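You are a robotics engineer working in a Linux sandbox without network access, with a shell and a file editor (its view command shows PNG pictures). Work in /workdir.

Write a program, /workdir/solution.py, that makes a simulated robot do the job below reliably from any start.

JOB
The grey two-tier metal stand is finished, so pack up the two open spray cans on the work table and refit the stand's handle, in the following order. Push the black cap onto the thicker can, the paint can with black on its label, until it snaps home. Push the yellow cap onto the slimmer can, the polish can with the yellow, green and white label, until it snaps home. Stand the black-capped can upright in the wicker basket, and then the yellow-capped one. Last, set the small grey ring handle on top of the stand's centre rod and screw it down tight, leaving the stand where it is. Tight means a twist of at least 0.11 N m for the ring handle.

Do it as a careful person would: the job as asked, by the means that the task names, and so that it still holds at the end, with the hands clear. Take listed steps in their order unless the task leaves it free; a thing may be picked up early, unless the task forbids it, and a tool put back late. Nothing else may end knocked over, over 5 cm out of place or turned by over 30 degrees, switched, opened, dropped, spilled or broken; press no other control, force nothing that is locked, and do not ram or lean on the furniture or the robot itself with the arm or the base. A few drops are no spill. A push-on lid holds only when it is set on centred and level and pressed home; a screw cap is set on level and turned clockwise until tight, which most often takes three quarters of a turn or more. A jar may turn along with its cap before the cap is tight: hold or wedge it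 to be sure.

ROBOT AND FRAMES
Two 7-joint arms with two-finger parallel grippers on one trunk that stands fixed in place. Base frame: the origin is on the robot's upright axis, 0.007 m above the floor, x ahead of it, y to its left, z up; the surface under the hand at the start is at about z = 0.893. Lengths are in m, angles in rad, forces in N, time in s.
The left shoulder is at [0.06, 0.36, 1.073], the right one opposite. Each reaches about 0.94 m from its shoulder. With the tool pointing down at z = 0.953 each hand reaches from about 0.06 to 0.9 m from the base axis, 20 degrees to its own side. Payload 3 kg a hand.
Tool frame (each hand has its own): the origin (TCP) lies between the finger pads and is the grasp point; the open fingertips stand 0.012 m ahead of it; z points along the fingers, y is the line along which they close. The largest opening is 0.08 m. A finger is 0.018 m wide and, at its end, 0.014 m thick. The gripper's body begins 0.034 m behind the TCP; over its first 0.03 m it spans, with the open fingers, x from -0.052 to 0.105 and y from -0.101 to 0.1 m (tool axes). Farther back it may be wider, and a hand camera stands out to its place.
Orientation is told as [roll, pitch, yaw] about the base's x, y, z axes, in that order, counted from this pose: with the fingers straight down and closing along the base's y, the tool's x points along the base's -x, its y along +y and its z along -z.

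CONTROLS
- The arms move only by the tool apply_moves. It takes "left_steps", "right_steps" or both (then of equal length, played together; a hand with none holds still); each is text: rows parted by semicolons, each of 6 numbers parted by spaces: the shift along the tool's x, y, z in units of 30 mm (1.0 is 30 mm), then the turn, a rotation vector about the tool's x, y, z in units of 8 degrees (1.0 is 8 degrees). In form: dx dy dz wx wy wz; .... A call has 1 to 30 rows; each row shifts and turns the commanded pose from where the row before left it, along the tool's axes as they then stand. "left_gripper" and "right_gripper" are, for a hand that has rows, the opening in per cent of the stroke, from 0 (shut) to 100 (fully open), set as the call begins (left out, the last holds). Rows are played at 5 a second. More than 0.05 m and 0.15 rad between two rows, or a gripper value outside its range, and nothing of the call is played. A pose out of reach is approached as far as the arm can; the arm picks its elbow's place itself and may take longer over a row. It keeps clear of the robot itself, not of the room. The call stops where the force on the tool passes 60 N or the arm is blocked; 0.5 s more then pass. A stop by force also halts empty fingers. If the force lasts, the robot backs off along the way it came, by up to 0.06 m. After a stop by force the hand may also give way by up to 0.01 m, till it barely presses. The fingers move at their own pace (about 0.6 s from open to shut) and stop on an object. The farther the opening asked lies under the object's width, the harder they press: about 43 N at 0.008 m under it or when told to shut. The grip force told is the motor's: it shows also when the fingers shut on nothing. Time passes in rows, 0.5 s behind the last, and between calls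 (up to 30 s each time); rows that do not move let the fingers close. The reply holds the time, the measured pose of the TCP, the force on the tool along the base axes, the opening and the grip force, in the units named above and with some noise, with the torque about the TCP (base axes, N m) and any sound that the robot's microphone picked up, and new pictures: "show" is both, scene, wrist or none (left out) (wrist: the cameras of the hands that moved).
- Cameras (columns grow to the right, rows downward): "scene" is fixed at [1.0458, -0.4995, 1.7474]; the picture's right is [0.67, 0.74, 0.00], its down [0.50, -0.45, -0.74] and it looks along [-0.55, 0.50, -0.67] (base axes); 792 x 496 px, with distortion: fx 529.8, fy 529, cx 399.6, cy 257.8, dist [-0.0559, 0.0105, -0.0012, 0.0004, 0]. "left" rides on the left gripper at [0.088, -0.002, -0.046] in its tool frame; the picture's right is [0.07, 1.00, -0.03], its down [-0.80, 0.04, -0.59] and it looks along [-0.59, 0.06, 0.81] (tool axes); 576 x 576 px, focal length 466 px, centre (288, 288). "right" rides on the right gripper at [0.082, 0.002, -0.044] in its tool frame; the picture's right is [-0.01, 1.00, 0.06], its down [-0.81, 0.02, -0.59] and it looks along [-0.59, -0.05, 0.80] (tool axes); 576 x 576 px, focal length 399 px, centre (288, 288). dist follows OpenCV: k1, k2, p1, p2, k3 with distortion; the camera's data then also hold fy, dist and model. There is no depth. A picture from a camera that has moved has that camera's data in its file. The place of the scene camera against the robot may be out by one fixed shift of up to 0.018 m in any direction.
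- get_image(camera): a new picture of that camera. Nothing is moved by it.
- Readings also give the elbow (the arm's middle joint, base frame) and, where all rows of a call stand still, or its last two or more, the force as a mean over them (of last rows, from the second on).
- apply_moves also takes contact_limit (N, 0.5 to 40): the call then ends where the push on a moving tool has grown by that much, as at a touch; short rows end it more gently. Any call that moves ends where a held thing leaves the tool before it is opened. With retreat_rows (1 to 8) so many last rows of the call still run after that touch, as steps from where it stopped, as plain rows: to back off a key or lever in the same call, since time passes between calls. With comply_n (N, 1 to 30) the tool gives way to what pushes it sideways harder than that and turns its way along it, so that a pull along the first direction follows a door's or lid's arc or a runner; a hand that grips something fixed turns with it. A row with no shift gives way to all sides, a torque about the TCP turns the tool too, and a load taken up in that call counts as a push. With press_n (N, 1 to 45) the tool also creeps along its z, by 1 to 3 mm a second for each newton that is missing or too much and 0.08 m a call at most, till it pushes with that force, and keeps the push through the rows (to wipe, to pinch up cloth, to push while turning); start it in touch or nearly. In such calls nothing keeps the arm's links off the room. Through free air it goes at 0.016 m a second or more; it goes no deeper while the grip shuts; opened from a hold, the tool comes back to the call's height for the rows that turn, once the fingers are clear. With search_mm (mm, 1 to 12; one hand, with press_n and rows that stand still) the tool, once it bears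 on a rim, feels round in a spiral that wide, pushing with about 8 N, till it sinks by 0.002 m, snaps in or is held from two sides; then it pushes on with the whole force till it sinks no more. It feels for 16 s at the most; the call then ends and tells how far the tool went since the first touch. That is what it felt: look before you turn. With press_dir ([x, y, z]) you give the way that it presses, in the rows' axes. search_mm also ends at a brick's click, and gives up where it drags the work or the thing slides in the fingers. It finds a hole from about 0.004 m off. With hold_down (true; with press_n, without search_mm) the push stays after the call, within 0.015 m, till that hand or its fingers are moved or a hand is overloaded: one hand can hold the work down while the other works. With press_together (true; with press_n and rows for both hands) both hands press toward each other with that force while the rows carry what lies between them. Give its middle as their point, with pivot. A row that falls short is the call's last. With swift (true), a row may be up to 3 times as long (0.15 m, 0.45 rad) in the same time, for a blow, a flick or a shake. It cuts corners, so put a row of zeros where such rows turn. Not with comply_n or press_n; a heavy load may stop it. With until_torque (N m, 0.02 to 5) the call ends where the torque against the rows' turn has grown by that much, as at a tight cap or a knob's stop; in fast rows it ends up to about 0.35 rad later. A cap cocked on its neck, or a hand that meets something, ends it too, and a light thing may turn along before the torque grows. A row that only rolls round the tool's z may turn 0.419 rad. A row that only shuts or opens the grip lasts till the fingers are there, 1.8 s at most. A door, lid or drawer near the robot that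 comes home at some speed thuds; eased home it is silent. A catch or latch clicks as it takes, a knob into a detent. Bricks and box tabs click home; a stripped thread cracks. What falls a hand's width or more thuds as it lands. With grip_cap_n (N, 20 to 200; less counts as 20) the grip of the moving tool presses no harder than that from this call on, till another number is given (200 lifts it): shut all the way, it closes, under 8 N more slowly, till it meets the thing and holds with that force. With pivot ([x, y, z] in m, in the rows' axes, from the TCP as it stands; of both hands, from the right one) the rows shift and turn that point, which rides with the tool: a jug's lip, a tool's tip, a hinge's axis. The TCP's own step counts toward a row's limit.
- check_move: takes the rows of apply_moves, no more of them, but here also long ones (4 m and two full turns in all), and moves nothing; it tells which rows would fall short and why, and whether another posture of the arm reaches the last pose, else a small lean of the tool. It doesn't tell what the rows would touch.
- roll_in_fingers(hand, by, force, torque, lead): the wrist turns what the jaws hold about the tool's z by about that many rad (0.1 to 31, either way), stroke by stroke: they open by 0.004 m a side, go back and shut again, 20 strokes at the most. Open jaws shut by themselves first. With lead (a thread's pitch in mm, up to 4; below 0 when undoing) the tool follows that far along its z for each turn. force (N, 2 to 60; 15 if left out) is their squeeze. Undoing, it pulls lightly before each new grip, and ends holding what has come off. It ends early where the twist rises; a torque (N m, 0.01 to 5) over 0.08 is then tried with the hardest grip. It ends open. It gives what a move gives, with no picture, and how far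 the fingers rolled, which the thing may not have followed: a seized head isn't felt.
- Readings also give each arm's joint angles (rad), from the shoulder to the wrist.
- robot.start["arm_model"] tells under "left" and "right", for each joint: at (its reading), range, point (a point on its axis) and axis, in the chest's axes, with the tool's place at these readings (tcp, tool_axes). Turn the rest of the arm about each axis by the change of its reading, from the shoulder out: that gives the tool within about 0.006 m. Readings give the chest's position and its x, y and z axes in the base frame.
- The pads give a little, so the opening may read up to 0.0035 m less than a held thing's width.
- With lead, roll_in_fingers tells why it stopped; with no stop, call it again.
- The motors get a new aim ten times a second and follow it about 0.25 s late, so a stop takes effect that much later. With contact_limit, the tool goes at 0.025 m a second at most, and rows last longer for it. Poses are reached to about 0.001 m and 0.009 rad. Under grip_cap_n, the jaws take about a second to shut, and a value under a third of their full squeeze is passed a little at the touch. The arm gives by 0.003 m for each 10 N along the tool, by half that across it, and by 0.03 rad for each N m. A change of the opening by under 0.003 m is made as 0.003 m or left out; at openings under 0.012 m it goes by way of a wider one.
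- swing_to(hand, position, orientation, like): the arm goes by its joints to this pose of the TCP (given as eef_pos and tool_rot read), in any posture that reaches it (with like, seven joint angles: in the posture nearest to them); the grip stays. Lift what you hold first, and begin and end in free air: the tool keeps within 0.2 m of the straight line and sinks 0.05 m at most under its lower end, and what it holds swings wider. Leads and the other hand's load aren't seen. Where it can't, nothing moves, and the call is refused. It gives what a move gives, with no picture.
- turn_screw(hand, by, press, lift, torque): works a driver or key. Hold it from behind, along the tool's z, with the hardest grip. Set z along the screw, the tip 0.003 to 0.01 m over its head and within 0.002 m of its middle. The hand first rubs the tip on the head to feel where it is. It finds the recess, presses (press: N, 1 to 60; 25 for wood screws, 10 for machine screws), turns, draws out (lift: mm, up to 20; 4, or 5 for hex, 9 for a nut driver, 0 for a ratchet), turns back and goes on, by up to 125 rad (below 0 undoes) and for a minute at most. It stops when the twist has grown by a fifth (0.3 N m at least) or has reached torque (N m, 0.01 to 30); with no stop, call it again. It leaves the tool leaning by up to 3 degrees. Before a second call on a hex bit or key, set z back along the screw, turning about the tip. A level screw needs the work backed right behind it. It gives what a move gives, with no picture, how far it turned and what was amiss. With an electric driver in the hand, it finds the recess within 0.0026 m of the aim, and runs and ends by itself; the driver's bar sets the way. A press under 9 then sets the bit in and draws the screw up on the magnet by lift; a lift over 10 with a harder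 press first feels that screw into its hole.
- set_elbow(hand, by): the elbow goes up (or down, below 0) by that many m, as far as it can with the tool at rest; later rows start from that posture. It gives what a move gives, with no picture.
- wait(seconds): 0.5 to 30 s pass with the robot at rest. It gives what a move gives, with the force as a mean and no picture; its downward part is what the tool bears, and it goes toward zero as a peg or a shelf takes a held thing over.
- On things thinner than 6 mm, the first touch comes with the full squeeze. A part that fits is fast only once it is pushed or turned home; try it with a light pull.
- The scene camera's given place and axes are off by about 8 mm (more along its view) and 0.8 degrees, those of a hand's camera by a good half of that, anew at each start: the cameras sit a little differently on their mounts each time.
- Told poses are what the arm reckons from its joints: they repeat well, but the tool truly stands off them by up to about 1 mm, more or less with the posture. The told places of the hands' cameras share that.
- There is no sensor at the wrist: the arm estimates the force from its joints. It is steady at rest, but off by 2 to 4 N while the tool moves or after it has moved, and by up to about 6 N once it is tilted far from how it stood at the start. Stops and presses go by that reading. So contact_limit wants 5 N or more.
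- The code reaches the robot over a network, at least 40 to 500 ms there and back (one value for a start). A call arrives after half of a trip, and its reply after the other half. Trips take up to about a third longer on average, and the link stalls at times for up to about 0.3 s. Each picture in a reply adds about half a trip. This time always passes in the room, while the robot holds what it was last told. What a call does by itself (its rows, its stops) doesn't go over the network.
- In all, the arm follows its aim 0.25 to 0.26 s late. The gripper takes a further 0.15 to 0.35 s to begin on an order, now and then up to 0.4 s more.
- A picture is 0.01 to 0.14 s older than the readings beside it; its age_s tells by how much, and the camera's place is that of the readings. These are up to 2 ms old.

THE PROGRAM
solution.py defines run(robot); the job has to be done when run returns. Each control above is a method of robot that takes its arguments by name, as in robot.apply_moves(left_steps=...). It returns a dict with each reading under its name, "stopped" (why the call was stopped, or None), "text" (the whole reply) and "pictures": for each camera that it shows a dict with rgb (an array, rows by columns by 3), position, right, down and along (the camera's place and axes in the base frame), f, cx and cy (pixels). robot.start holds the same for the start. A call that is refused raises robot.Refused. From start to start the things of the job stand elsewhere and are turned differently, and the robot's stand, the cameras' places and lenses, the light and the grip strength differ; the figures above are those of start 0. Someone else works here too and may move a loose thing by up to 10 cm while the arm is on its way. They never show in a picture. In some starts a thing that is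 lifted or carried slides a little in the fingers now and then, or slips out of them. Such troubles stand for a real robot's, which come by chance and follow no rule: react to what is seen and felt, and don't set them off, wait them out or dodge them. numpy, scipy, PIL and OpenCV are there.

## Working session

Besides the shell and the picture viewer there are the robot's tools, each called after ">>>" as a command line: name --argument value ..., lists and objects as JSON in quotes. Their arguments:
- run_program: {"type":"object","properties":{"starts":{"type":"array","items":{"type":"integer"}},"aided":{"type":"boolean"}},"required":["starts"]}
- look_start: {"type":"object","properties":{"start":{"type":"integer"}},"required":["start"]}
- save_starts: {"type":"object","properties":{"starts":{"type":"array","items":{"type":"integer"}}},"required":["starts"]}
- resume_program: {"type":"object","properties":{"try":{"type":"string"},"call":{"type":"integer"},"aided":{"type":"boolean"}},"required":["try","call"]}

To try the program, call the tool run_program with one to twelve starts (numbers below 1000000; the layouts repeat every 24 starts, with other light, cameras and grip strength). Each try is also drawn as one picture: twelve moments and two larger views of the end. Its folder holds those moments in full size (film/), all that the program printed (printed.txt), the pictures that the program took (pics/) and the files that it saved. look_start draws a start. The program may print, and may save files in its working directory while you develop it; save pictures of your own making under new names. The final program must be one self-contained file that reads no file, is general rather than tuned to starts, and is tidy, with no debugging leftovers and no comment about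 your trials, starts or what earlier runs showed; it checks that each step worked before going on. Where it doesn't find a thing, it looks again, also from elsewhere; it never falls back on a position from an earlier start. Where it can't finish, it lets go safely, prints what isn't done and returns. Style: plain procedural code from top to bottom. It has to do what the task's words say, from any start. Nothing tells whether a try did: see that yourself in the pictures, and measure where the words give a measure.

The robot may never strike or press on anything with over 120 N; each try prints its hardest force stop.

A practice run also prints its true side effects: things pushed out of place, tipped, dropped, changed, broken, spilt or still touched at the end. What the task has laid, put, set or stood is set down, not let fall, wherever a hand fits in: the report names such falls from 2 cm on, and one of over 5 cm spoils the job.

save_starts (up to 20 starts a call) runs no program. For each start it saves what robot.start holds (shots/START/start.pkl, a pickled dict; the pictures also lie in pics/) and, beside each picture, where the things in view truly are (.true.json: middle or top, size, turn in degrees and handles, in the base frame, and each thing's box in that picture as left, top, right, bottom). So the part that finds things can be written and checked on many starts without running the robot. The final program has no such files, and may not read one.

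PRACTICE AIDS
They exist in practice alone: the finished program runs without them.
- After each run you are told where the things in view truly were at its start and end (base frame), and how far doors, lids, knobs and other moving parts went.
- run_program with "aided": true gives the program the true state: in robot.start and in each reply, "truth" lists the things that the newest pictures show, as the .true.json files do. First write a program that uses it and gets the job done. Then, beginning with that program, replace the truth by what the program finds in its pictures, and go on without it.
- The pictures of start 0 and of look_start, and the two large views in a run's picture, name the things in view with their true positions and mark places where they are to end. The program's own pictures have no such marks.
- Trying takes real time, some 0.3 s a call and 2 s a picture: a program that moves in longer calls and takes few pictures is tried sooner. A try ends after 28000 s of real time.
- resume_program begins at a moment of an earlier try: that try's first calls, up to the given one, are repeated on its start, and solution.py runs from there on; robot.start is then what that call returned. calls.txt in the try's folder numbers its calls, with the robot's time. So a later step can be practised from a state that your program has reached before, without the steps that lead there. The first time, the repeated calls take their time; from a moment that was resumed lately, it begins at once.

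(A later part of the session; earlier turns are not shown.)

```bash
cd /workdir; cat parts/40_move.py parts/60_handle.py
```

```text
# ---------------------------------------------------------------- moving

def act(control, **arguments):
    """Call one of the robot's controls, and note from its sounds whether a cap has snapped on or popped off."""
    STATE["reading"] = getattr(STATE["robot"], control)(**arguments)
    sounds = re.findall("snap|pop", " ".join(re.findall("heard:(.*)", STATE["reading"]["text"])))
    if sounds:
        tool = pose("left" if "left_steps" in arguments else arguments.get("hand", "right"))[0]
        things = [*WORLD["things"].values(), *WORLD["lost"].values(), *map(held_thing, STATE["held"])]
        can = min(things, key=lambda thing: np.linalg.norm(middle_of(thing) - tool) + 9 * ("can" not in thing["name"]))
        part = {can["name"].split()[0] + " cap"}
        STATE["done"] = STATE["done"] | part if sounds[-1] == "snap" else STATE["done"] - part
    return STATE["reading"]


def row_between(start, end):
    return np.append((end[0] - start[0]) @ start[1] / 0.03, turn_between(start[1], end[1]) @ start[1] / np.radians(8))


def rows_through(hand, stops, step, sweep):
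    """Rows that take the hand from where it is through these poses."""
    poses = [pose(hand)]
    for stop in stops:
        poses += between(hand, poses[-1], stop, step, sweep)
    return [row_between(start, end) for start, end in zip(poses, poses[1:])]


def still(count):
    return [np.zeros(6)] * count


def play(rows, **options):
    """Play rows for one or both hands, in as many calls as it takes, up to the first stop."""
    length = max(len(some) for some in rows.values())
    for first in range(0, length, 30):
        steps = {hand + "_steps": "; ".join(" ".join("%.5f" % value for value in row)
                                            for row in (some + still(length - len(some)))[first:first + 30])
                 for hand, some in rows.items()}
        if act("apply_moves", **steps, **options)["stopped"]:
            break
    return STATE["reading"]


def move(hand, *stops, step=0.035, sweep=0.13, **options):
    return play({hand: rows_through(hand, stops, step, sweep)}, **options)


def shifted(at, shift):
    return at[0] + shift, at[1]


def backed(at, distance):
    return shifted(at, -distance * at[1][:, 2])


def set_fingers(hand, opening):
    """Open or shut the fingers and wait for them; gives the opening that they reach."""
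    play({hand: still(1)}, **{hand + "_gripper": min(100.0, 100 * opening / 0.08)})
    return read(hand, "width")


def in_frame(thing, at):
    """A thing as it lies in a frame with this pose."""
    return dict(thing, position=(thing["position"] - at[0]) @ at[1], axes=at[1].T @ thing["axes"])


def from_frame(thing, at):
    return dict(thing, position=at[0] + at[1] @ thing["position"], axes=at[1] @ thing["axes"])


def tool_for(held, goal):
    """The tool's pose that brings a thing, as it lies in the hand, to the pose of goal."""
    axes = goal["axes"] @ held["axes"].T
    return goal["position"] - axes @ held["position"], axes


def holder(name):
    return next((hand for hand, load in STATE["held"].items() if load["name"] == name), None)


def held_thing(hand):
    return from_frame(STATE["held"][hand], pose(hand))


def loaded_hand(hand):
    load = [thing_balls(STATE["held"][hand])] if hand in STATE["held"] else []
    return np.vstack([hand_balls(read(hand, "width"))] + load)


def slack(hand):
    """How far the hand's load could slide down and still be held."""
    return thing_balls(held_thing(hand))[:, 2].max() - pose(hand)[0][2] if hand in STATE["held"] else 0.0


def check_load(hand):
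    """Give up the step if what the hand held is gone."""
    if hand in STATE["held"]:
        if STATE["reading"]["stopped"]:
            act("wait", seconds=0.5)
        if read(hand, "width") < 0.5 * STATE["held"][hand]["width"]:
            thing = held_thing(hand)
            del STATE["held"][hand]
            WORLD["lost"][thing["name"]] = thing
            set_fingers(hand, thing["opening"])
            raise RuntimeError("the %s slipped out of the fingers" % thing["name"])


def go(hand, *stops, **options):
    """Move through free air, and give up the step unless the hand arrives with its load."""
    stopped = move(hand, *stops, **options)["stopped"]
    for side in HANDS:
        check_load(side)
    position, axes = pose(hand)
    if stopped or np.linalg.norm(position - stops[-1][0]) > 0.012 or np.sum(axes * stops[-1][1]) < 1 + 2 * np.cos(0.08):
        STATE["missed"].append((hand, stops[-1]))
        raise RuntimeError("the %s hand did not reach its place" % hand)


def in_reach(hand, stops):
    """Whether the arm itself says that it can follow these poses."""
    rows = rows_through(hand, stops, 0.3, 0.5)
    text = "; ".join(" ".join("%.5f" % value for value in row) for row in rows[:30])
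    return "fall short" not in STATE["robot"].check_move(**{hand + "_steps": text})["text"]


def raise_elbow(hand):
    """Bring the elbow back up if it has drifted to one side."""
    if np.linalg.norm(read(hand, "elbow") - arm_shape(hand, [pose(hand)])[0][0, :2, :3].mean(axis=0)) > 0.06:
        act("set_elbow", hand=hand, by=0.1)


def check_posture(hand, poses):
    """Give up the step unless the arm, as it has come to stand or with its elbow raised, is clear at these poses."""
    for room in (0.015, 0.005, 0.0):
        balls = arm_as_it_is(hand, poses)
        gaps = [distance_to(thing, balls[..., :3]) for thing in all_but()] + [balls[..., 2] - WORLD["table"]]
        if np.min(gaps - balls[..., 3]) > max(np.linalg.norm(wrist_place(hand) - balls[0, 3, :3]) - 0.06, room):
            return
        act("set_elbow", hand=hand, by=0.1)
    STATE["missed"].append((hand, poses[-1]))
    raise RuntimeError("the %s arm has got into an awkward posture" % hand)


def rise(hand, height):
    """Go straight up by this much, or as far as the arm and the things over the hand allow."""
    poses = [shifted(pose(hand), UP * part) for part in np.linspace(0, height, 12)]
    gaps, spares = margins(hand, poses, loaded_hand(hand), all_but())
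    free = np.logical_and.accumulate((gaps > min(gaps[0] - 0.002, 0.01)) & (spares >= min(spares[0], 0)))
    move(hand, poses[free.sum() - 1], step=0.015)
    check_load(hand)


def travel(hand, choices):
    """Go round all obstacles to the first of the choices that can be reached, and tell which it was.

    A choice is a list of poses: the hand goes to the first, and must be able to go on through the rest.
    A hand that finds no way goes up a little, to where it has more room for the next try.
    """
    room, step = (max(0.035, slack(hand)), 0.03) if hand in STATE["held"] else (0.06, 0.04)
    raise_elbow(hand)
    for index, poses in enumerate(choices[:8]):
        stops = route(hand, pose(hand), poses[0], loaded_hand(hand), room)
        if stops and in_reach(hand, stops + poses[1:]):
            go(hand, *stops, step=step)
            if len(poses) > 1:
                check_posture(hand, poses)
            return index
    STATE["missed"] += [(hand, poses[0]) for poses in choices[:1]]
    if choices and pose(hand)[0][2] < WORLD["table"] + 0.35:
        rise(hand, 0.03 if hand in STATE["held"] else 0.12)
    raise RuntimeError("the %s hand finds no free way" % hand)


# ---------------------------------------------------------------- taking and setting down

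WIDE_OPEN = 0.08
LOOSE = ("black can", "yellow can", "black capped can", "yellow capped can", "black cap", "yellow cap")


def axis_grips(thing, tilts, share=0.5, beyond=0.0):
    """How a can or cap lies in a hand that leans from its axis by each of these angles (degrees).

    The fingers hold it as near to this share of its height as they can, and this far at most beyond where it is
    best held. Tilts that the palm forbids are left out.
    """
    alone, grips = make_thing(thing["name"], np.zeros(3), scale=thing["scale"]), []
    heights = np.arange(SHAPES[thing["name"]]["grip"] + beyond, 0.0115, -0.002) * thing["scale"][2]
    spots = list(itertools.product(heights, np.arange(0, 0.0065, 0.001)))
    spots.sort(key=lambda spot: abs(spot[0] - share * size_of(thing, "height")) + 4 * spot[1])
    for tilt in np.radians(tilts):
        axes = oriented([0, -tilt, 0], 0.0)
        poses = [backed((UP * height, axes), back) for height, back in spots]
        clear = distance_to(alone, placed(PALM, poses)[..., :3]).min(axis=1) > 0.002
        if clear.any():
            grips.append(dict(in_frame(alone, poses[clear.argmax()]), opening=WIDE_OPEN,
                              width=2 * size_of(thing, "radius")))
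    return grips


def side_grips(can):
    """The grips on a capped can that keep the wrist highest.

    The pads hold the body, since a cap is easily levered off, and if it can be well below the cap's edge.
    """
    shape = SHAPES[can["name"]]
    return [dict(grip, cost=cost) for lower, cost in ((0.014, 0.0), (0.005, 0.5), (0.0, 1.5))
            for grip in axis_grips(can, range(-66, -91, -2), (shape["grip"] - lower) / shape["height"])[:1]]


def spun(thing, count=36):
    """A round thing in the poses that look the same."""
    return [dict(thing, axes=thing["axes"] @ turn(UP * 2 * np.pi * k / count)) for k in range(count)]


def spun_like(thing, other):
    return dict(thing, axes=frame(thing["axes"][:, 2], other["axes"][:, 0]))


def over(at, place):
    """The tool's pose from which a load is lowered to a place."""
    return shifted(at, UP * place.get("hover", 0.02))


def ways_to_hold(hand, grip, places, things):
    """Costs, poses and places, cheapest first, at which the open hand fits round a thing."""
    poses = [tool_for(grip, place) for place in places]
    reached = [k for k in np.flatnonzero(arm_shape(hand, poses)[2] > 0) if poses[k][1][2, 2] < 0.1] if poses else []
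    if not reached:
        return []
    poses, places = [poses[k] for k in reached], [places[k] for k in reached]
    near = [step for at, place in zip(poses, places) for step in (at, backed(at, 0.04), backed(at, 0.08), over(at, place))]
    room = margins(hand, near, hand_balls(grip["opening"]), things, False)
    gaps, spares = np.reshape(room, (2, -1, 4)).min(axis=2)
    costs = effort(hand, poses) + np.interp(gaps, (0.005, 0.014, 0.03), (1.3, 0.4, 0))
    costs += [place.get("cost", 0.0) for place in places]
    return [(costs[k], poses[k], places[k]) for k in np.argsort(costs) if gaps[k] > 0.005 and spares[k] > 0]


def carrying_costs(hand, starts, ways):
    """The cost of each way to hold a load when coming from each start.

    A long turn tips the load of a leaning tool, and the wrist can't twist from far on one side to far on the other.
    """
    both = (starts, [way[1] for way in ways])
    turns = np.abs(np.subtract.outer(*[[lean_and_spin(hand, *at)[1] for at in poses] for poses in both]))
    twists = np.abs(np.subtract.outer(*[arm_shape(hand, poses)[1][0] for poses in both]))
    lean = np.linalg.norm(lean_and_spin(hand, *starts[0])[0])
    tipped = 2 * lean ** 2 * (turns > LEVEL_TURN - 0.05)
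    return [way[0] for way in ways] + 0.1 * turns + tipped + 4 * np.maximum(twists - 2.6, 0)


def grip_plans(grips, starts, goals, hands=HANDS, gone=(), met=()):
    """Ways to take a thing so that it can be brought to one of the goals, cheapest first.

    Things that will be gone by then are in nobody's way, nor are those that the load is to meet at its goal.
    """
    plans = []
    for grip, hand in itertools.product(grips, hands):
        picks = ways_to_hold(hand, grip, starts, all_but(grip["name"], *gone))
        ways = ways_to_hold(hand, grip, goals if picks else [], all_but(grip["name"], *gone, *met))
        if ways:
            later = carrying_costs(hand, [pick[1] for pick in picks], ways).min(axis=1) + grip.get("cost", 0.0)
            some = [{"cost": cost + more, "hand": hand, "grip": grip, "pose": at, "places": goals}
                    for (cost, at, _), more in zip(picks, later)]
            plans += sorted(some, key=lambda plan: plan["cost"])[:3]
    return sorted(plans, key=lambda plan: plan["cost"])


def free_spots(thing, reach=0.72, count=6):
    """Places on the bare table near a thing and within this reach of the right shoulder, best first.

    They have room round them and, if it can be, lie off the right arm's way to the other cans.
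    """
    spots = level_grid((near_edge() + 0.05, -0.4), (0.85, 0.2), 0.02, WORLD["table"]).reshape(-1, 3)
    spots = spots[np.linalg.norm(spots[:, None] - WORLD["bare"], axis=2).min(axis=1) < 0.04]
    room, in_the_way = np.full(len(spots), 0.14), np.zeros(len(spots))
    for other in all_but(thing["name"]):
        for height in (0.0, 0.08, 0.13):
            room = np.minimum(room, distance_to(other, spots + UP * height) + 0.03 * (size_of(other, "height") < 0.07))
        if "can" in other["name"]:
            wrist = other["position"] + 0.2 * heading(bearing(shoulder("right") - other["position"]))
            in_the_way += np.maximum(0.16 - np.linalg.norm(spots - wrist, axis=1), 0)
    stretch = np.maximum(np.linalg.norm((spots - shoulder("right"))[:, :2], axis=1) - reach, 0)
    chosen = []
    for k in np.argsort(2 * stretch + in_the_way + 0.3 * np.linalg.norm(spots - thing["position"], axis=1) - room):
        if room[k] > 0.075 and all(np.linalg.norm(spots[k] - spot) > 0.07 for spot in chosen):
            chosen.append(spots[k])
    return chosen[:count]


def let_go(hand, opening=WIDE_OPEN, distance=0.08):
    """Open the hand and draw it back; what it held is taken to stay where it is."""
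    if hand in STATE["held"]:
        remember(held_thing(hand))
        del STATE["held"][hand]
    set_fingers(hand, opening)
    move(hand, backed(pose(hand), 0.02), step=0.005)
    move(hand, backed(pose(hand), distance - 0.02), step=0.015)


def take(name, plans):
    """Take and lift a thing by the first plan that can be reached, after a last look at it; gives the hand."""
    if not plans:
        raise RuntimeError("no hand can get at the %s" % name)
    hand = plans[0]["hand"]
    plans = [plan for plan in plans if plan["hand"] == hand]
    park(other_hand(hand))
    if read(hand, "width") < WIDE_OPEN - 0.005:
        set_fingers(hand, WIDE_OPEN)
    plan = plans[travel(hand, [[backed(plan["pose"], 0.085), plan["pose"]] for plan in plans])]
    at, grip = tool_for(in_frame(known(name), plan["pose"]), confirm(name, look(hand))), plan["grip"]
    go(hand, backed(at, 0.07), step=0.01, **{hand + "_gripper": 100 * grip["opening"] / WIDE_OPEN})
    stopped = move(hand, at, step=0.01, contact_limit=8)["stopped"]
    width = 0.0 if stopped and np.linalg.norm(pose(hand)[0] - at[0]) > 0.003 else set_fingers(hand, 0.0)
    if not -0.01 < width - grip["width"] < 0.004 or width < 0.003:
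        STATE["missed"].append((hand, at))
        let_go(hand, grip["opening"])
        lose(name)
        raise RuntimeError("the fingers did not close on the %s as they should" % name)
    del WORLD["things"][name]
    STATE["held"][hand] = dict(grip, width=width)
    go(hand, shifted(at, UP * 0.014), step=0.005)
    return hand


def fit_load(hand, views, reaches, widest):
    """The load fitted in the tool's frame, and whether it has plainly slid down or swung, by up to an angle."""
    views = [in_frame(unhidden(view, held_thing(hand)), pose(hand)) for view in views]
    held, down = STATE["held"][hand], unit(-UP @ pose(hand)[1] * [1, 0, 1])
    stayed = fit_outline(held, views, SLIDE + RISE, reaches)
    moved = fit_best([from_frame(held, (down * slid, turn([0, swing, 0])))
                      for slid in np.arange(0, max(slack(hand), 0.01), 0.003)
                      for swing in sorted(np.linspace(-widest, widest, 15), key=abs)],
                     views, SLIDE + RISE + SWING, reaches)
    plain = backing(moved, 1) > 0.45 and moved["support"].sum() > stayed["support"].sum() + 0.15
    return moved if plain else stayed, plain


def measure_load(hand, view):
    """See from one side whether a can or cap has moved in the fingers; how far off it seems to be is not trusted."""
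    held, at = STATE["held"][hand], pose(hand)
    seen, moved = fit_load(hand, [view], (0.007, 0.005, 0.004, 0.004), 0.24)
    if moved:
        swung = from_frame(held, (np.zeros(3), seen["axes"] @ held["axes"].T))
        down, sight = unit(-UP @ at[1] * [1, 0, 1]), in_frame(view, at)["position"] - middle_of(seen)
        slid = np.linalg.lstsq(np.column_stack([down, sight]), seen["position"] - swung["position"], rcond=None)[0][0]
        STATE["held"][hand] = dict(swung, position=swung["position"] + max(slid, 0) * down)
    return held_thing(hand)


def touch_down(hand, at, leeway):
    """Lower the hand gently till it meets something; tells whether it did so within leeway of this pose.

    With a load it may also stop higher up, as far as that can have slid down in the fingers.
    """
    for _ in range(3):
        stopped = None
        if pose(hand)[0][2] > at[0][2] + 0.016:
            stopped = move(hand, shifted(at, UP * 0.012), step=0.01, contact_limit=6)["stopped"]
        stopped = stopped or move(hand, shifted(at, -UP * (leeway + 0.005)), step=0.002, contact_limit=6)["stopped"]
        check_load(hand)
        if "blocked" in (stopped or ""):
            STATE["missed"].append((hand, at))
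            return False
        if not stopped or pose(hand)[0][2] < at[0][2] + 0.004 or read(hand, "contact_force")[2] > 5:
            break
    return bool(stopped) and -leeway < pose(hand)[0][2] - at[0][2] < max(leeway, slack(hand))


def hover(hand, places, *besides):
    """Carry the load over the handiest of the places; gives the tool's pose for that place."""
    ways = ways_to_hold(hand, STATE["held"][hand], places, all_but(*besides))
    if not ways:
        raise RuntimeError("there is no room for the %s" % STATE["held"][hand]["name"])
    ways = [ways[k] for k in np.argsort(carrying_costs(hand, [pose(hand)], ways)[0])]
    return ways[travel(hand, [[over(at, place), at] for _, at, place in ways])][1]


def lower_and_let_go(hand):
    position, axes = pose(hand)
    move(hand, (np.append(position[:2], WORLD["table"] + 0.012), axes), step=0.005, contact_limit=6)
    let_go(hand)


def set_down(hand, places):
    """Set the load on the table at one of these places, let go, and see that it stays."""
    name, opening = STATE["held"][hand]["name"], STATE["held"][hand]["opening"]
    at = hover(hand, places)
    goal = from_frame(STATE["held"][hand], at)
    if not touch_down(hand, at, 0.015):
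        rise(hand, 0.005)
        lower_and_let_go(hand)
        lose(name)
        raise RuntimeError("the %s did not come to rest where it should" % name)
    let_go(hand, opening)
    settled = toppled(goal, middle_of(goal), np.arccos(posture(goal)), bearing(goal["axes"][:, 2]))
    remember(goal if name == "ring" else settled)
    confirm(name, look(hand))


def resting_places(thing, spots, lean, directions=9):
    """Groups of like poses in which a thing rests on one of the spots, on an end or leaning by this angle."""
    directions, spins = (directions, 2) if np.sin(lean) > 0.1 else (1, 36)
    return [spun(dict(toppled(thing, spot, lean, 2 * np.pi * k / directions), cost=0.3 * rank + 2 * abs(np.sin(2 * lean))),
                 spins) for rank, spot in enumerate(spots) for k in range(directions)]


def upright_places(thing, spots):
    return sum(resting_places(thing, spots, 0.0), [])


def posture(thing):
    """1 for a thing that stands upright, 0 if it lies on its side, -1 if it stands on its head."""
    return round(thing["axes"][2, 2])


def any_grips(thing):
    """Grips by which to move a thing aside. One that has fallen may be held anywhere along it, and trail."""
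    if posture(thing) < 1:
        tilts = [side * tilt for side in (-1, 1) for tilt in (45, 60, 120, 135, 150)] + [180]
        grips = axis_grips(thing, tilts, 0.5, 0.05 * ("capped" in thing["name"]))
        shares = (0.12, 0.3, 0.48, 0.68) if "can" in thing["name"] else (0.5,)
        grips += [grip for share in shares for grip in axis_grips(thing, (-90, 90), share)]
        return [dict(grip, cost=20 * np.linalg.norm(middle_of(grip))) for grip in grips]
    tilts = (-90, -82, -75, -68, -60, -45, -30, 0, 30, 45, 60)
    if "capped" in thing["name"]:
        return side_grips(thing) + [dict(grip, cost=4.0) for grip in axis_grips(thing, tilts[4:], 0.88, 0.05)]
    return axis_grips(thing, tilts, 0.72 if "can" in thing["name"] else 0.5)


def ways_to_move(name):
    thing = known(name)
    return grip_plans(any_grips(thing), spun(thing), spun(thing))


def cheap(plans, limit):
    return bool(plans) and plans[0]["cost"] < limit


def helpful_move(names, planner, limit=np.inf):
    """Plans to move one of these things to a free spot that leaves the planner a cheap way."""
    for thing in [WORLD["things"][name] for name in names if name in WORLD["things"] and ways_to_move(name)]:
        spots, good = free_spots(thing, count=8 if posture(thing) else 3), []
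        for ways in resting_places(thing, spots, np.arccos(posture(thing))):
            remember(ways[0])
            plans = planner() if len(good) < 12 else []
            if cheap(plans, limit):
                good.append([dict(way, cost=way["cost"] + 0.5 * plans[0]["cost"]) for way in ways])
        remember(thing)
        plans = grip_plans(any_grips(thing), spun(thing), sum(good, []))
        if plans:
            return plans
    return []


def make_room(planner, name, limit=np.inf):
    """The planner's plans for a step with the named thing; if none is cheap, that or another thing is moved first."""
    neighbours = [other for other in LOOSE if other != name]
    for _ in range(2):
        plans = planner()
        moves = [] if cheap(plans, limit) else helpful_move([name] + neighbours, planner, limit)
        if not cheap(plans, limit) and not moves and not ways_to_move(name):
            moves = helpful_move(neighbours, lambda: ways_to_move(name))
        if not moves:
            return plans
        set_down(take(moves[0]["grip"]["name"], moves), moves[0]["places"])
    return planner()


def righting_plans(name):
    """Plans to stand a fallen can up or to tip a cap from its head onto its side."""
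    thing = known(name)
    spots = free_spots(thing, count=3)
    if name.endswith("cap"):
        grips = axis_grips(thing, (-160, -150, 120, 128, 135))
        places = [way for lean in np.radians((90, 100, 110)) for way in sum(resting_places(thing, spots, lean, 18), [])]
    else:
        grips = [dict(grip, cost=5 * abs(share - 0.48)) for share in (0.48, 0.35, 0.68)
                 for grip in axis_grips(thing, (-90, -80, 80, 90), share)]
        places = upright_places(thing, spots)
    return grip_plans(grips, spun(thing), places)


def turn_up(name, wanted=1):
    """Find a can or cap, and turn it up till it has this posture."""
    for _ in range(3):
        if posture(known(name)) >= wanted:
            return
        plans = make_room(lambda: righting_plans(name), name, 4.0)
        set_down(take(name, plans), plans[0]["places"])
    raise RuntimeError("the %s does not stay as it is set down" % name)
```

```bash
cd /workdir; cat parts/70_cans.py parts/50_look.py
```

```text
# ---------------------------------------------------------------- the cans

def seated_cap(colour):
    """The cap as it sits on its can."""
    can = known(colour + " can")
    rise_to_seat = SHAPES[colour + " capped can"]["height"] - SHAPES[colour + " cap"]["height"]
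    return dict(make_thing(colour + " cap", to_base(can, UP * rise_to_seat), can["axes"], can["scale"]), hover=0.07)


def capping_plans(colour):
    """Plans to bring the cap over its can; one that lies on its side is turned upright on the way."""
    cap = known(colour + " cap")
    tilts = (0, 15, 30, -30, -45, -60) if posture(cap) else (-105, -90, -75, -60, -45, 45, 60, 75, 90, 105)
    return grip_plans(axis_grips(cap, tilts, 0.45), spun(cap), spun(seated_cap(colour)), met=(colour + " can",))


def packing_plans(can, gone=()):
    return grip_plans(side_grips(can), spun(can), basket_places(can), ("right",), gone)


def handy_plans(colour):
    """The plans for capping, provided that the capped can will then be easy to bring into the basket."""
    plans, can = capping_plans(colour), dict(known(colour + " can"), name=colour + " capped can")
    gone = (colour + " can", "black cap", "yellow cap", "black capped can")
    return plans if cheap(plans, 2.2) and (floor_rise(can["position"]) or cheap(packing_plans(can, gone), 3.8)) else []


def fetch_cap(colour):
    """Take the cap, first bringing its can or something in the way to a better place if need be; gives the hand."""
    turn_up(colour + " can")
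    turn_up(colour + " cap", 0)
    plans = make_room(lambda: handy_plans(colour), colour + " can")
    return take(colour + " cap", plans or make_room(lambda: capping_plans(colour), colour + " cap"))


def set_cap_on(colour):
    """Set the cap loosely on its can."""
    hand = holder(colour + " cap") or fetch_cap(colour)
    hover(hand, spun(seated_cap(colour)), colour + " can")
    views = watch(hand, seated_cap(colour)["position"], (0.3, 0.38, 0.46, 0.56), (0.3, 0.6))
    measure_load(hand, views[HANDS.index(other_hand(hand))])
    confirm(colour + " can", views)
    at = tool_for(STATE["held"][hand], spun_like(seated_cap(colour), held_thing(hand)))
    go(hand, shifted(at, UP * 0.04), step=0.01)
    if not touch_down(hand, at, 0.007):
        rise(hand, 0.06)
        raise RuntimeError("the %s cap did not go onto its can" % colour)
    del STATE["held"][hand]
    let_go(hand)
    remember(dict(WORLD["things"].pop(colour + " can"), name=colour + " capped can"))
    confirm(colour + " capped can", look(hand))


def press(hand, force, rows, **options):
    return play({hand: rows}, press_n=force, press_dir=(-UP @ pose(hand)[1]).tolist(), **options)


def fingertip_grips(can):
    """How a capped can lies under shut fingers whose lowest edge rests on the middle of its cap."""
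    alone, grips = make_thing(can["name"], np.zeros(3), scale=can["scale"]), []
    for tilt in np.radians((0, 15, 30, -30, -45, -60)):
        axes = oriented([0, -tilt, 0], 0.0)
        tip = np.array([0.007 * np.sign(tilt), 0, 0.012])
        grips.append(dict(in_frame(alone, (UP * size_of(can, "height") - axes @ tip, axes)), opening=0.0))
    return grips


def snap_cap(colour):
    """Push on the cap with shut fingers till it snaps home."""
    turn_up(colour + " capped can")
    can = known(colour + " capped can")
    plans = [(cost + np.linalg.norm(pose(hand)[0] - at[0]), hand, at) for hand in HANDS for grip in fingertip_grips(can)
             for cost, at, _ in ways_to_hold(hand, grip, spun(can), all_but(can["name"]))[:3]]
    if not plans:
        raise RuntimeError("no hand can get at the %s cap" % colour)
    plans.sort(key=lambda plan: plan[0])
    hand = plans[0][1]
    ways = [at for _, side, at in plans if side == hand]
    if margins(hand, ways[:1], hand_balls(0.0), [])[0][0] < 0.06:
        park(other_hand(hand))
    set_fingers(hand, 0.0)
    at = ways[travel(hand, [[shifted(at, UP * 0.02), at] for at in ways])]
    touched = touch_down(hand, at, 0.01)
    for force in (25, 45):
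        if touched and colour + " cap" not in STATE["done"]:
            press(hand, force, still(10))
    if touched and colour + " cap" not in STATE["done"]:
        move(hand, shifted(pose(hand), -UP * 0.002), step=0.0005)
    move(hand, shifted(pose(hand), UP * 0.045), step=0.005)
    set_fingers(hand, WIDE_OPEN)
    if colour + " cap" not in STATE["done"]:
        lose(can["name"])
        raise RuntimeError("the %s cap did not snap home" % colour)


def cap_can(colour):
    if not any(colour + " capped can" in WORLD[kind] for kind in ("things", "lost")):
        set_cap_on(colour)
    if colour + " cap" not in STATE["done"]:
        snap_cap(colour)


def basket_places(can):
    """How a can may be set on the basket's floor, if need be leaning a little to keep the wrist off the rim.

    A basket that is propped on something rocks least with its load at its lower end and toward its higher side.
    """
    basket, radius, places = known("basket"), size_of(can, "radius"), []
    free, slope = BASKET_CORE * basket["scale"][:2] - radius, basket["axes"][2, :2]
    shares = [share for share in (-0.85, -0.6, -0.3, 0.3, 0.6, 0.85)
              if "yellow" in can["name"] or (abs(share) > 0.5 and share * slope[0] < 0.025)]
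    for along, across in itertools.product(shares, (-0.7, -0.35, 0.0, 0.35, 0.7)):
        foot = basket["position"] + basket["axes"] @ np.append(free * [along, across], 0.008)
        cost = 0.2 * abs(across) + slope @ [5 * along, -10 * across]
        if all(distance_to(thing, foot + UP * 0.05) > radius + 0.03 for thing in all_but("basket", can["name"])):
            places += [dict(way, position=foot + UP * lean * radius, axes=way["axes"] @ turn([0, -lean, 0]),
                            cost=cost + 7 * lean, hover=0.1)
                       for way in spun(dict(can, axes=basket["axes"]), 24) for lean in (0.0, 0.05, 0.1)]
    return [place for place in places if place["axes"][2, 2] > np.cos(0.16)]


def confirm_basket(view):
    """Give up the step if a view shows much wicker beside the basket, unless that has proved a false alarm before."""
    basket = known("basket")
    view, corner = unhidden(view, basket), BASKET_CORE + 0.045
    wicker = view["tones"][..., 3] * view["open"]
    cover(view, to_base(basket, block((*-corner, 0), (*corner, SHAPES["basket"]["height"]), (2, 2, 2))[:, :3]))
    if np.sum(wicker * view["open"]) > 0.1 * wicker.sum() + 500 and not basket.get("doubted"):
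        basket["doubted"] = True
        raise RuntimeError("the basket is not where it should be")


def set_in_basket(colour):
    name, hand = colour + " capped can", "right"
    if not known("basket").get("fresh"):
        measure_basket()
    known("basket")["fresh"] = False
    take(name, make_room(lambda: packing_plans(known(name)), name, 4.8))
    goal = from_frame(STATE["held"][hand], hover(hand, basket_places(STATE["held"][hand])))
    if colour + " cap" not in STATE["done"]:
        raise RuntimeError("the %s cap has come loose" % colour)
    view = watch(hand, middle_of(held_thing(hand)), (0.42, 0.5, 0.58, 0.66), (0.4, 0.7))[0]
    can = measure_load(hand, view)
    confirm_basket(view)
    touched = touch_down(hand, tool_for(STATE["held"][hand], spun_like(goal, can)), 0.015)
    if touched and held_thing(hand)["position"][2] > goal["position"][2] + 0.015:
        measure_load(hand, look("left")[0])
    if not touched or held_thing(hand)["position"][2] > goal["position"][2] + 0.015:
        rise(hand, 0.1)
        raise RuntimeError("the %s did not come to stand on the basket's floor" % name)
    let_go(hand)
    remember(dict(goal, axes=known("basket")["axes"]))
    rise(hand, 0.12)


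def stands_in_basket(can):
    return floor_rise(can["position"]) and can["axes"][2, 2] > 0.97


def check_basket():
    """See which cans stand upright in the basket."""
    views = measure_basket()
    for colour in ("black", "yellow"):
        name = colour + " capped can"
        STATE["done"].discard(colour + " can")
        if name in WORLD["things"] and floor_rise(known(name)["position"]):
            lose(name)
            seek(name, views, around(WORLD["lost"][name]["position"], 0.12))
            if stands_in_basket(known(name)):
                STATE["done"].add(colour + " can")


def pack_can(colour):
    name = colour + " capped can"
    turn_up(name)
    if not stands_in_basket(known(name)):
        set_in_basket(colour)
    check_basket()
    if colour + " can" not in STATE["done"]:
        raise RuntimeError("the %s does not stand in the basket" % name)


# ---------------------------------------------------------------- looking

# Poses high above the table from which the two cameras see all of it: x, y, height, lean ahead, spin.
SURVEY = {"left": [(0.36, 0.4, 0.52, -0.1, 0.0), (0.5, 0.44, 0.52, 0.0, -1.2), (0.66, 0.32, 0.49, 0.7, -3.0),
                   (0.6, 0.12, 0.48, 0.3, -0.8), (0.42, 0.05, 0.48, 0.0, 0.9)],
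          "right": [(0.4, -0.1, 0.48, 0.0, 0.7), (0.6, -0.55, 0.5, 0.35, 1.5), (0.64, -0.36, 0.48, 0.75, 2.9),
                    (0.4, -0.52, 0.52, -0.1, 0.0), (0.46, -0.26, 0.5, -0.15, -0.8)]}


def high_pose(x, y, height, lean, spin):
    return np.array([x, y, WORLD["table"] + height]), oriented([0, -lean, 0], spin)


def park(hand):
    """Bring the hand up beside its shoulder, and the arm into its usual posture."""
    rest = high_pose(0.34, 1.15 * shoulder(hand)[1], 0.5, 0.0, 0.0)
    if np.linalg.norm(pose(hand)[0] - rest[0]) > 0.02:
        travel(hand, [[rest]])
    if np.abs(read(hand, "joint angles")[[2, 4]]).max() > 0.3:
        act("swing_to", hand=hand, position=read(hand, "eef_pos").tolist(),
            orientation=read(hand, "tool_rot").tolist(), like=[0, -0.3, 0, 1.6, 0, 1.9, 0])


def look(*hands):
    """Views from these hands as they stand, at rest."""
    pictures = play({hand: still(1) for hand in hands}, show="wrist")["pictures"]
    return [make_view(hand, pictures[hand]) for hand in hands]


def unhidden(view, thing):
    """The view without the pixels where its own hand's load or the other arm hides a thing."""
    view = dict(view, open=view["open"].copy())
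    if view["hand"] in STATE["held"] and view["hand"] != holder(thing["name"]):
        load = held_thing(view["hand"])
        points = whole_outline(load, view)[0]
        cover(view, to_base(load, points + 0.002 * unit(points - points.mean(axis=0))))
    for *middle, radius in arm_balls(other_hand(view["hand"])):
        away, depth = np.linalg.norm(middle - view["position"]), (middle - view["position"]) @ view["axes"][:, 2]
        if away < np.linalg.norm(middle_of(thing) - view["position"]) and depth > 0.5 * away:
            centre = project(view, np.array(middle)).astype(int).tolist()
            cv2.circle(view["open"], centre, int(view["f"] * (radius + 0.003) / depth), 0.0, -1)
    return view


def hidden_share(hand, eye, targets):
    """The share of these points that the other arm or a thing hides from eye."""
    lines = eye + (targets - eye) * np.linspace(0.1, 1 - 0.05 / np.linalg.norm(targets[0] - eye), 25)[:, None, None]
    balls = arm_balls(other_hand(hand))
    gaps = [distance_to(thing, lines) for thing in all_but()]
    gaps.append((np.linalg.norm(lines[:, :, None] - balls[:, :3], axis=-1) - balls[:, 3]).min(axis=2))
    return np.mean(np.min(gaps, axis=(0, 1)) < 0.005)


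def point_camera(hand, target, eyes, tall=0.0):
    """Bring the camera to the handiest of these places from which it sees a target of this height."""
    rolls, targets = np.arange(0.1, 6.3, np.pi / 6), target + np.outer(np.linspace(-0.5, 0.5, 7), UP * tall)
    poses = [tool_for(STATE["mount"][hand], {"position": eye, "axes": frame(target - eye, heading(roll))})
             for eye in eyes for roll in rolls]
    gaps, spares = margins(hand, poses, loaded_hand(hand), all_but())
    costs = np.repeat([3 * hidden_share(hand, eye, targets) + 2 * np.linalg.norm(eye - target) for eye in eyes], 12)
    costs += effort(hand, poses) + [np.linalg.norm(at[0] - pose(hand)[0]) for at in poses]
    travel(hand, [[poses[k]] for k in np.argsort(costs) if gaps[k] > 0.04 and spares[k] > 0.005])


def watch(hand, target, distances, slopes):
    """Both hands' views, after bringing the other hand's camera to see target from the side if it can."""
    towards = bearing(shoulder(other_hand(hand)) - target)
    eyes = [target + away * unit(heading(towards + angle) + slope * UP)
            for angle in (-0.7, -0.35, 0.0, 0.35, 0.7) for away in distances for slope in slopes]
    with contextlib.suppress(RuntimeError):
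        point_camera(other_hand(hand), target, eyes, 0.2)
    return look(*HANDS)


def survey():
    """Views of the whole table from both hands."""
    views = []
    for stops in zip(SURVEY["left"], SURVEY["right"]):
        rows = {hand: rows_through(hand, [high_pose(*stop)], 0.04, 0.14) + still(1) for hand, stop in zip(HANDS, stops)}
        reply = play(rows, show="wrist")
        if reply["stopped"]:
            raise RuntimeError("the look round the table was stopped: %s" % reply["stopped"])
        views += [make_view(hand, reply["pictures"][hand]) for hand in HANDS]
    return views


def remember(thing):
    thing = WORLD["things"][thing["name"]] = dict(thing, cost=0.0)
    WORLD["lost"].pop(thing["name"], None)
    return thing


def lose(name):
    WORLD["lost"][name] = WORLD["things"].pop(name)


def candidates(name, views, area):
    """Where the views seem to show a thing. A can or cap may also have fallen over, above all one that is lost."""
    sized = [thing for thing in [*WORLD["lost"].values(), *all_but()] if thing["name"].split()[0] == name.split()[0]]
    scale = sized[0]["scale"] if sized else 1.0 if name == "stand" else None
    found = find_standing(name, views, area, scale)
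    if "colour" in SHAPES[name] and not (found and found[0]["merit"] > (0.85 if WORLD["lost"] else 0.55)):
        thing = make_thing(name, np.zeros(3), scale=scale if sized else 1.0)
        found += find_fallen(thing, views, area) + (find_leaning(thing, views, area) if "capped" in name else [])
    return found


def seek(name, views, area=WORK_AREA):
    """Look for a thing in these views, and remember it if it is there."""
    found = [find_basket(views)] if name == "basket" else candidates(name, views, area)
    cap = name.replace("capped can", "cap")
    if cap != name and cap not in STATE["done"]:
        found += candidates(name.replace("capped ", ""), views, area)
    found = [thing for thing in found if thing and thing["merit"] > 0.55]
    if not found:
        return
    best = max(found, key=lambda thing: thing["merit"])
    remember(right_way_round(best, views))
    if best["name"] != name:
        WORLD["lost"][cap] = dict(WORLD["lost"].pop(name), name=cap)
        raise RuntimeError("the %s has come off its can" % cap)


def first_look():
    """Measure the table and the cameras, and find the things of the job and the paint tin."""
    views = look(*HANDS) + survey()
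    if not calibrate(views):
        raise RuntimeError("the table's height could not be measured")
    for view in views[-2:]:
        STATE["mount"][view["hand"]] = in_frame({key: view[key] for key in ("position", "axes")}, pose(view["hand"]))
    names = ("basket", "stand", "tin", "yellow can", "black can", "yellow cap", "black cap", "ring")
    for name in names:
        seek(name, views)
    for name in names:
        if name != "tin":
            known(name)
    STATE["done"].add("look")


def refit(thing, views):
    """The thing fitted anew near its known pose, or None if the views don't show it there."""
    reaches = (0.003, 0.002, 0.002, 0.0015) if thing["name"] == "ring" else (0.005, 0.004, 0.003, 0.002)
    fitted = fit_outline(thing, [unhidden(view, thing) for view in views], SLIDE + SPIN, reaches)
    fitted["merit"] = backing(fitted, 1)
    return fitted if fitted["merit"] > (0.6 if thing["name"] == "stand" else 0.4) else None


def confirm(name, views):
    """See that a thing is where it is thought to be, or give up the step."""
    thing = refit(known(name), views)
    if not thing:
        lose(name)
        raise RuntimeError("the %s is not where it should be" % name)
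    if np.sum(remember(right_way_round(thing, views))["axes"] * thing["axes"]) < 2.85:
        raise RuntimeError("the %s lies another way round" % name)
    return known(name)


def look_round(middle):
    """Views of a place on the table from high up on several sides, by the nearer of the free hands."""
    hand = min(HANDS, key=lambda side: np.linalg.norm(shoulder(side) - middle) + 9 * (side in STATE["held"]))
    for side in HANDS:
        if side not in STATE["held"] and pose(side)[0][2] < WORLD["table"] + 0.3:
            rise(side, WORLD["table"] + 0.33 - pose(side)[0][2])
    if other_hand(hand) not in STATE["held"]:
        park(other_hand(hand))
    towards, views = bearing(shoulder(hand) - middle), []
    for sideways in (-0.2, 0.0, 0.2):
        eyes = [middle + heading(towards) * nearer + heading(towards + np.pi / 2) * sideways + UP * height
                for nearer in (0.2, 0.3, 0.42) for height in (0.44, 0.5)]
        with contextlib.suppress(RuntimeError):
            point_camera(hand, middle + UP * 0.05, eyes)
            views += look(hand)
    return views


def known(name):
    """A thing's pose; if that isn't known, it is searched for, first where it was last and then all over."""
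    places = [(0.62, -0.15), (0.62, 0.2), (0.85, 0.0), (0.85, -0.35), (0.6, -0.55), (0.7, 0.4)]
    if name in WORLD["lost"]:
        last = WORLD["lost"][name]["position"][:2]
        places = [last] + sorted(places, key=lambda place: np.linalg.norm(place - last))
    for place in places:
        if name in WORLD["things"]:
            break
        middle = np.append(place, WORLD["table"])
        views = look_round(middle)
        if views:
            seek(name, views, around(middle, 0.28))
    if name not in WORLD["things"]:
        raise LookupError("the %s was not found" % name)
    return WORLD["things"][name]


def measure_basket():
    """Look down into the basket from over its corners, which shows how it leans; gives these views."""
    basket = known("basket")
    middle, views = to_base(basket, UP * 0.12), []
    park("left")
    for corner in ((1, 1), (1, -1), (-1, -1), (-1, 1)):
        offset = basket["axes"] @ np.append(np.multiply(corner, 0.1), 0)
        inward = heading(bearing(shoulder("right") - middle))
        eyes = [middle + offset + UP * height + inward * nearer for height in (0.34, 0.4) for nearer in (0.03, 0.08)]
        point_camera("right", middle, eyes)
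        views += look("right")
    basket = fit_basket(basket, views, ()) if "fresh" in basket else None
    if not basket or basket["merit"] < 0.75:
        basket = find_basket(views)
    if not basket or np.linalg.norm(to_base(basket, UP * 0.12) - middle) > 0.15:
        lose("basket")
        raise RuntimeError("the basket is not where it should be")
    remember(dict(basket, fresh=True))
    return views
```

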